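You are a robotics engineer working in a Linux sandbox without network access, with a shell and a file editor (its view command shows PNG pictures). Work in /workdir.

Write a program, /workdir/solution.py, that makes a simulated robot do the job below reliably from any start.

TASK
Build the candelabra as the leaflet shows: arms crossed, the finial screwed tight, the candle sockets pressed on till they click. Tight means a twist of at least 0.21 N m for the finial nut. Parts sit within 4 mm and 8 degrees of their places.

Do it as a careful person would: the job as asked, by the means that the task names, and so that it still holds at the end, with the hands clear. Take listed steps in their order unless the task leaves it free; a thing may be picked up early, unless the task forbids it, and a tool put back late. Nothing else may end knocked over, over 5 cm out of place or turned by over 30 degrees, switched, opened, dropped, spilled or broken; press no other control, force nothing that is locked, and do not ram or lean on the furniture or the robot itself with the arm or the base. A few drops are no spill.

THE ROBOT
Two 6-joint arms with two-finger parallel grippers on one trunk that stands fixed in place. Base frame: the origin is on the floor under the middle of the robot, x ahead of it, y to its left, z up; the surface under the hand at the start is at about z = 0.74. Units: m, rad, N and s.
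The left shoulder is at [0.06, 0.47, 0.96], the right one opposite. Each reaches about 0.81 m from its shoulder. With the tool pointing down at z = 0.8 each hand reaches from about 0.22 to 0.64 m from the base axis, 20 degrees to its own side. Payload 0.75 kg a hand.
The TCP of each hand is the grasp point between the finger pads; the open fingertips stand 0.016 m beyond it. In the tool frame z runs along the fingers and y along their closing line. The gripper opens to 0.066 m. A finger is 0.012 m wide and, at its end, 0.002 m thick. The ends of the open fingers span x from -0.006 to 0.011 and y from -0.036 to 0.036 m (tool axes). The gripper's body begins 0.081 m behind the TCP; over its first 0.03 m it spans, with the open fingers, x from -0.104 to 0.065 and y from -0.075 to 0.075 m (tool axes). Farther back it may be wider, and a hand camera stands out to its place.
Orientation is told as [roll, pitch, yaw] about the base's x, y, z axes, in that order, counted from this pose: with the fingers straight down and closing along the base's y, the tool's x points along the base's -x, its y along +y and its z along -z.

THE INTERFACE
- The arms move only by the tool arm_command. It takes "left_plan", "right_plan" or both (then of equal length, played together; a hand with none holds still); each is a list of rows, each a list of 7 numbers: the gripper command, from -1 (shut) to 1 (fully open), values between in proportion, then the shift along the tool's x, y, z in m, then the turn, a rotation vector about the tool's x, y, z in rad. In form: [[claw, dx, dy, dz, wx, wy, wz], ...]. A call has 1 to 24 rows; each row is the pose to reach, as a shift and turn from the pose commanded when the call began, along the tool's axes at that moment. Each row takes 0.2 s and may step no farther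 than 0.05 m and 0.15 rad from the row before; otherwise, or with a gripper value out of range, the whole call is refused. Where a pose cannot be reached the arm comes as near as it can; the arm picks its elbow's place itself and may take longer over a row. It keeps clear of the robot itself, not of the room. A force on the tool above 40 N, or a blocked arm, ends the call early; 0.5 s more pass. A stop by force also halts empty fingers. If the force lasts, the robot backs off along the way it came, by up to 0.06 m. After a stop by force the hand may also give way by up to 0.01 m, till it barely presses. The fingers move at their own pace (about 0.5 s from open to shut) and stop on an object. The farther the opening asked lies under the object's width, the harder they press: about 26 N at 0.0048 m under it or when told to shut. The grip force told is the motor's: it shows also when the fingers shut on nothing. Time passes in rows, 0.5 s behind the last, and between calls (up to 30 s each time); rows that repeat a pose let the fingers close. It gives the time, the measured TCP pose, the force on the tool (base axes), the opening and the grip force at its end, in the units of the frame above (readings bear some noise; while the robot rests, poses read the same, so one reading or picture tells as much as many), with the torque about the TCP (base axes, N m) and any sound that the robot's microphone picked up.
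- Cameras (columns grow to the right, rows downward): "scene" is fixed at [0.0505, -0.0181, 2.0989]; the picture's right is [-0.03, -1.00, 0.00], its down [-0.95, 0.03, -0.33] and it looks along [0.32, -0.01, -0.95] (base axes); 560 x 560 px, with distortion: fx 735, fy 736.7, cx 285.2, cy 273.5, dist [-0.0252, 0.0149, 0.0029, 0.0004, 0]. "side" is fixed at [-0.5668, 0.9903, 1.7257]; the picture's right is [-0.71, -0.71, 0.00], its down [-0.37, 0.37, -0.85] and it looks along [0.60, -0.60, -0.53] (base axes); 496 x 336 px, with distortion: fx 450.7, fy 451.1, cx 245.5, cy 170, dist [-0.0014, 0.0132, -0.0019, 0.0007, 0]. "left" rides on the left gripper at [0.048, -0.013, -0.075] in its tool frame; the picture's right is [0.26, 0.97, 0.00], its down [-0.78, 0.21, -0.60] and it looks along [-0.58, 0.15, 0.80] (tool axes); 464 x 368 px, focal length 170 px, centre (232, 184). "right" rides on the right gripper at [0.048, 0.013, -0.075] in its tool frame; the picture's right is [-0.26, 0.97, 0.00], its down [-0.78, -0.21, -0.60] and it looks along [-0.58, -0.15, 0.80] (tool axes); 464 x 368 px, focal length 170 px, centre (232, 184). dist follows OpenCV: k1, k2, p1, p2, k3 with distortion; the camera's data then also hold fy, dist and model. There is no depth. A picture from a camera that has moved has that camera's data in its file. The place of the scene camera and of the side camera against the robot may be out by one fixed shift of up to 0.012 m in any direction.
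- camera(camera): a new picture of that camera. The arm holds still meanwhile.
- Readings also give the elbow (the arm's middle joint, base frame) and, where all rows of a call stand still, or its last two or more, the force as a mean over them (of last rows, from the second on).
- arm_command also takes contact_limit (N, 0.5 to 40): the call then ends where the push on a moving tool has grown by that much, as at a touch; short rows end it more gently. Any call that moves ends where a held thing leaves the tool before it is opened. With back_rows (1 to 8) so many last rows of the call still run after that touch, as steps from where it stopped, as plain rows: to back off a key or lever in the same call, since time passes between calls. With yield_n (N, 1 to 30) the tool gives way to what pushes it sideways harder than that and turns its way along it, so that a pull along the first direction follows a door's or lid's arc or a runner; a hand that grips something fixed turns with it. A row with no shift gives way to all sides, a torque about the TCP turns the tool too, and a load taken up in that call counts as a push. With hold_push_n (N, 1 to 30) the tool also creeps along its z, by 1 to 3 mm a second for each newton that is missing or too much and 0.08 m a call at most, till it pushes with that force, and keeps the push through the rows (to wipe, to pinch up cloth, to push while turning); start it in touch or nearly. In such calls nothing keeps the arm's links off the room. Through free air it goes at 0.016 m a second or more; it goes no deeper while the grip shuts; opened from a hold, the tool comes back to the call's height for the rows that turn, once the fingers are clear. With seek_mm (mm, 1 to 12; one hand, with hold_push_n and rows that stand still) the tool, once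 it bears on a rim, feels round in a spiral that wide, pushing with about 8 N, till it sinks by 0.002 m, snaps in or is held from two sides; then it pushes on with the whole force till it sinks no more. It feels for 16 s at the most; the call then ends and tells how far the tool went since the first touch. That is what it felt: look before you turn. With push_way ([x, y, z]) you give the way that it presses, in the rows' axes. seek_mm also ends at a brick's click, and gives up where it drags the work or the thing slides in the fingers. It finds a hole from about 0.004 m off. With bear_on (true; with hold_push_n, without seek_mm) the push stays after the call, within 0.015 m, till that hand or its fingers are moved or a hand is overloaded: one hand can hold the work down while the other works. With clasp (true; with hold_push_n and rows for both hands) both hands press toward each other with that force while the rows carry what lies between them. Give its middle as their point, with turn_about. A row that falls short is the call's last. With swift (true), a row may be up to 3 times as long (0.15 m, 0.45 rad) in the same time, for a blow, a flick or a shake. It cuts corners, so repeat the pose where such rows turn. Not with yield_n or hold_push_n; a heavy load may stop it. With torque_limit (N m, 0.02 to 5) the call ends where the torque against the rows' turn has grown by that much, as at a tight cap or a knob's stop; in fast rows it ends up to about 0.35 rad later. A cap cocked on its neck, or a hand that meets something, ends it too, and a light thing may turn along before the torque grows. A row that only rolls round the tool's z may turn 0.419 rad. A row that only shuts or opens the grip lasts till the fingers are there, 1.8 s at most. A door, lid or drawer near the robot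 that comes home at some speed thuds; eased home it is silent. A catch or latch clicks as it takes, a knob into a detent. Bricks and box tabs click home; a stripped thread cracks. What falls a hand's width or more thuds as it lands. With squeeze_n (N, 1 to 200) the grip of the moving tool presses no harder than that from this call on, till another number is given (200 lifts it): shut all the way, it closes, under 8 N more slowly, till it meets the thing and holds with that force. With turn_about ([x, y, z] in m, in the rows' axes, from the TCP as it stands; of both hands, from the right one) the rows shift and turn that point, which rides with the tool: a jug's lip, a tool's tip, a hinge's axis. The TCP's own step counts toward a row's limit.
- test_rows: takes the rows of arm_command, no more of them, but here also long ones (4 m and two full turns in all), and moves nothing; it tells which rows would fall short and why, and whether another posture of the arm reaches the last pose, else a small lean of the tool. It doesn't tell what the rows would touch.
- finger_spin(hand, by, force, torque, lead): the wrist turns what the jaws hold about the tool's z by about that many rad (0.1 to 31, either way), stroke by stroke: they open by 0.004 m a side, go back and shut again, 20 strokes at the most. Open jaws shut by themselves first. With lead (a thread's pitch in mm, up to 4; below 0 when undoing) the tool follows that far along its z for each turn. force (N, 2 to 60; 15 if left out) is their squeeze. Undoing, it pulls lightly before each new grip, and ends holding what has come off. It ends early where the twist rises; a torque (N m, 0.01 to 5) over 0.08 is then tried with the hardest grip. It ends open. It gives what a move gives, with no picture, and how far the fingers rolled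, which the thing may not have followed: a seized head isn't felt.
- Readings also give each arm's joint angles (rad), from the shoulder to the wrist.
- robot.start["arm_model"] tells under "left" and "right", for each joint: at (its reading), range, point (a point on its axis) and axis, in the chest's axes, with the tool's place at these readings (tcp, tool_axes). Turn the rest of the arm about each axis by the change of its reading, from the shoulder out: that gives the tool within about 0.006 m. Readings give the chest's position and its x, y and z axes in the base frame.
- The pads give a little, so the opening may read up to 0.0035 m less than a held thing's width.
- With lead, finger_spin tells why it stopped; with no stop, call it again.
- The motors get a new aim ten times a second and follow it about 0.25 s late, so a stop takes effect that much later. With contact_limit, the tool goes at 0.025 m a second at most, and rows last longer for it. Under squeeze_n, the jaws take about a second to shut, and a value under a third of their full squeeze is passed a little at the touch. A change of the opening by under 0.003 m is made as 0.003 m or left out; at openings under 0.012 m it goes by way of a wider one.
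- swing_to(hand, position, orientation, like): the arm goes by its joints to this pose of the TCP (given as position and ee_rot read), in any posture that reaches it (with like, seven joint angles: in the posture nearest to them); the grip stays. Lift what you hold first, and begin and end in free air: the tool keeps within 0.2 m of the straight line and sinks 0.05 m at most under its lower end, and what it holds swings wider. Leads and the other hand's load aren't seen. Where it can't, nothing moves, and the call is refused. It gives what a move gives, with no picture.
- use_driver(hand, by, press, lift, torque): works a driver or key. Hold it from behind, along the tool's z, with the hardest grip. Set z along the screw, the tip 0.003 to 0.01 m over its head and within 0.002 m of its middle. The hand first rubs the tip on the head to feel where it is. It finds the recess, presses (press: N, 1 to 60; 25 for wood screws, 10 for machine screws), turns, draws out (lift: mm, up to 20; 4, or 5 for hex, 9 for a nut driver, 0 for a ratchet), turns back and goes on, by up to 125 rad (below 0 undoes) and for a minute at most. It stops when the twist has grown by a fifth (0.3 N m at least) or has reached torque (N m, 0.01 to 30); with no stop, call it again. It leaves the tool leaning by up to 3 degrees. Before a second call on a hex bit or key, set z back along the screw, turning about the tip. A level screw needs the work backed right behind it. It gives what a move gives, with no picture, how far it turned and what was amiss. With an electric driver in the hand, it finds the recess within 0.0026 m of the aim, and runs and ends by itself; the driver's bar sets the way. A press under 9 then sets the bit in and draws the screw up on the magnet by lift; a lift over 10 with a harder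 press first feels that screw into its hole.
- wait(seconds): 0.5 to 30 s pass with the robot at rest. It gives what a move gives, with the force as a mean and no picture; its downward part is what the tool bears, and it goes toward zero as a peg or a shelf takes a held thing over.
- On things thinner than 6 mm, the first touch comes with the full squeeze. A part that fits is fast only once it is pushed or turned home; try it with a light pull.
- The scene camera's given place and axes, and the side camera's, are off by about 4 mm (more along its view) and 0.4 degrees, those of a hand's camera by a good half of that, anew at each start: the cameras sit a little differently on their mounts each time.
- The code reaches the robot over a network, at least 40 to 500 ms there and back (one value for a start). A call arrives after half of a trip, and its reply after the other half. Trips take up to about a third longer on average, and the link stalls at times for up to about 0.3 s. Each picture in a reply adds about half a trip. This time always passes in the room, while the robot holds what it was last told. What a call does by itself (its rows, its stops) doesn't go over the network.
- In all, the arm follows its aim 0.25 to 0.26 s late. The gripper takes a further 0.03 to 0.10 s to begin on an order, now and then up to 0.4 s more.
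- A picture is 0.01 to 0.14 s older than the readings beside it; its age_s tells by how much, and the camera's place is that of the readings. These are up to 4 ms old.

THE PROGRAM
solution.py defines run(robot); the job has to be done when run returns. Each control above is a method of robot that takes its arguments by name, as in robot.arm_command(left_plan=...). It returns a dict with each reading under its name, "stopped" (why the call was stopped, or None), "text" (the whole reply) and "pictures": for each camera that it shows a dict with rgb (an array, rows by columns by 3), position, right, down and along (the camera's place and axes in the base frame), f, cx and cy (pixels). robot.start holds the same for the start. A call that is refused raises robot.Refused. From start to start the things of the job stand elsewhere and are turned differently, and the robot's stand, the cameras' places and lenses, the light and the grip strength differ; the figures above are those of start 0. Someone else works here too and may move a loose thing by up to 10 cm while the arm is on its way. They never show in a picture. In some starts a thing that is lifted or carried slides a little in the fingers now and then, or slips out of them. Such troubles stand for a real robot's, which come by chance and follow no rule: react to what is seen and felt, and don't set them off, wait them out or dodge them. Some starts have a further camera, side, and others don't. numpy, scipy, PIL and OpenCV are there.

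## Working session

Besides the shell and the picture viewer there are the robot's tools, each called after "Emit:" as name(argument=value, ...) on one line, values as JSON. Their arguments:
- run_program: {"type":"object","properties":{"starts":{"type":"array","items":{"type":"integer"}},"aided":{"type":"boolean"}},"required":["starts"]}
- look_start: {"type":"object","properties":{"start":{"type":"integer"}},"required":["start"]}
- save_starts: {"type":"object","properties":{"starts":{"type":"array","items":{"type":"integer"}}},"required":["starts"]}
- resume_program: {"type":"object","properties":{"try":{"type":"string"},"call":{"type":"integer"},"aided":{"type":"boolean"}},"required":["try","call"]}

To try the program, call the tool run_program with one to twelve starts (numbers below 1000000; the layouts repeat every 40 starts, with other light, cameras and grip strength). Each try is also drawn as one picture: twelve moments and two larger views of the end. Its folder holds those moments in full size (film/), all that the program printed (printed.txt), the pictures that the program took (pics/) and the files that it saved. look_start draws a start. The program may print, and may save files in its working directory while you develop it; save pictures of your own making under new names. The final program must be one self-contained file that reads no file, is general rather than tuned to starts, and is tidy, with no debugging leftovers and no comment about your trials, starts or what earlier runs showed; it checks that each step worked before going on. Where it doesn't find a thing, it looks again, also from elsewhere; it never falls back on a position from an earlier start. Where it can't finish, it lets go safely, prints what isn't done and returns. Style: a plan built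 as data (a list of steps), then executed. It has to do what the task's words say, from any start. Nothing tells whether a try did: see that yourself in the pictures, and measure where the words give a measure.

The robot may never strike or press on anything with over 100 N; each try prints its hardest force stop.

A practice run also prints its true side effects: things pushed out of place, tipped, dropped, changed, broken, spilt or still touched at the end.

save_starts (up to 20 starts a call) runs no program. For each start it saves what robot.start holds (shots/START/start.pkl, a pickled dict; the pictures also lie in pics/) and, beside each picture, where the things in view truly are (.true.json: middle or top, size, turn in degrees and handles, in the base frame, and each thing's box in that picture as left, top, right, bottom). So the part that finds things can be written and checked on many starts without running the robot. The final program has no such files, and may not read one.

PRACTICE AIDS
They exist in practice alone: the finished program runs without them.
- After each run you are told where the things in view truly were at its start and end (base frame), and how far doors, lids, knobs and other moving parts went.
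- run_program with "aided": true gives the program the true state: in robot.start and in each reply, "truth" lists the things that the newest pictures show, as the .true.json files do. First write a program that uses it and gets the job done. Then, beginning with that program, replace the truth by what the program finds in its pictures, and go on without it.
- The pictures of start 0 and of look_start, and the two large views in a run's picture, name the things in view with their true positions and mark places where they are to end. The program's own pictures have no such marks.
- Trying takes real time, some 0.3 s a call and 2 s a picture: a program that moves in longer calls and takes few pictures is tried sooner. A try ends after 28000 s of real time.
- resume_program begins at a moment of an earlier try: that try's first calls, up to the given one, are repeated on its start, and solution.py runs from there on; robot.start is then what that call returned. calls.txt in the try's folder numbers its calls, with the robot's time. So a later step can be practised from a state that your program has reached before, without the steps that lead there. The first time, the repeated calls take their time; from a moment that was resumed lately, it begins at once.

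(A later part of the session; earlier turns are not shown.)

View /workdir/v/m.png

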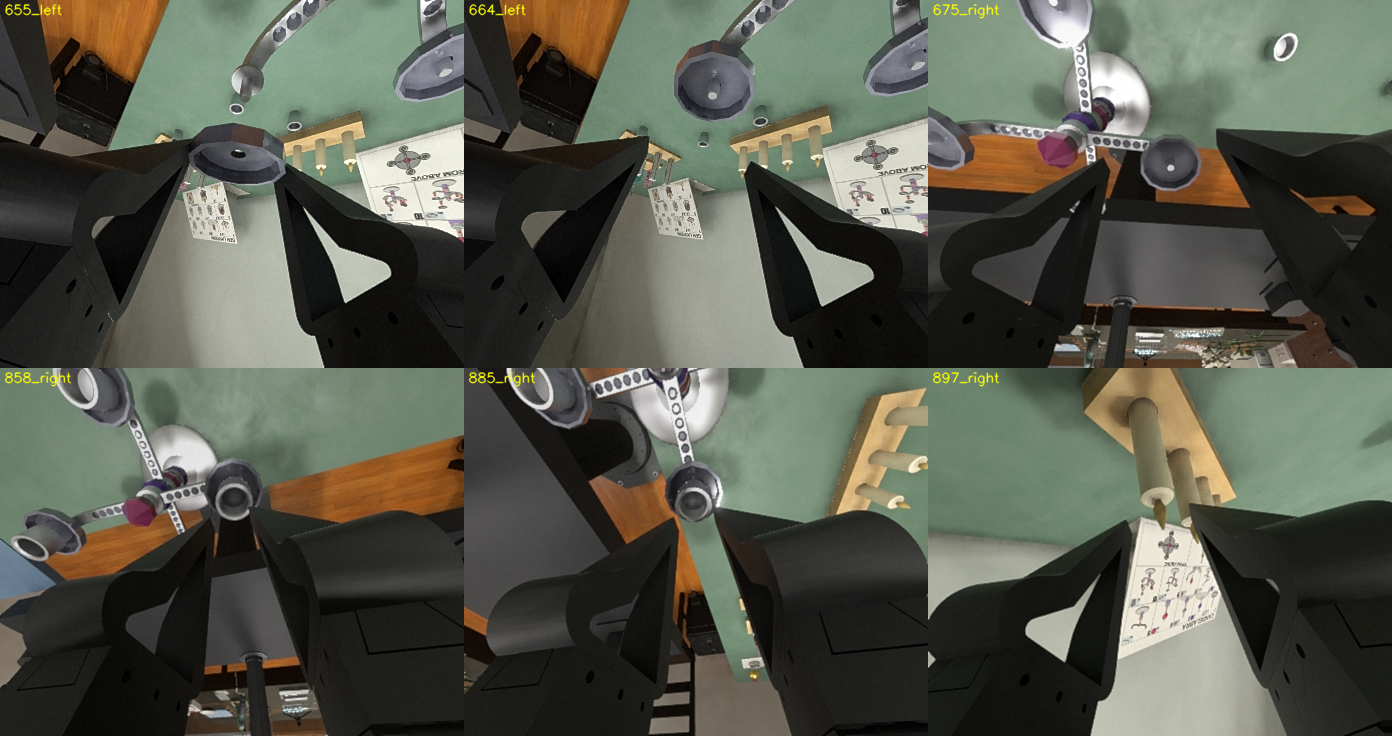

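```bash
cd /workdir && for d in runs/07[789]_start*; do cmp -s $d/solution.py solution.py || echo "DIFFERENT $d"; done; ls -d runs/07[789]_start* | wc -l; grep -l "The candelabra is built" runs/07[789]_start*/printed.txt | wc -l; echo slips; grep -c "left the tool" runs/07[789]_start*/printed.txt | grep -v ":0"; echo; grep -h "Could not" runs/07[789]_start*/printed.txt | sed -E 's/^[^:]*: //; s/stopped in row [0-9]+ \((left|right) hand\): //; s/the (ring|purple bead|pink bead|arm|finial|spacer|socket|candle) is not where/PART is not where/' | sort | uniq -c; grep -h "tightened" runs/07[789]_start*/printed.txt | sort | uniq -c
```

```text
36
36
slips
runs/077_start224/printed.txt:1
runs/077_start228/printed.txt:3
runs/077_start230/printed.txt:1
runs/078_start238/printed.txt:2
runs/079_start253/printed.txt:1
runs/079_start257/printed.txt:1

     12 PART is not where it was.
      1 the candelabra is not where it was.
      1 the fingers did not close on the ring.
      9 the held thing left the tool; the commanded pose is now the measured one.
      1 the left arm fell short of its goal.
      1 the ring does not sit in its place.
      1 the socket does not click.
      4 The finial is tightened to 0.38 N m.
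     12 The finial is tightened to 0.39 N m.
      7 The finial is tightened to 0.40 N m.
      9 The finial is tightened to 0.41 N m.
      2 The finial is tightened to 0.42 N m.
      2 The finial is tightened to 0.43 N m.
```

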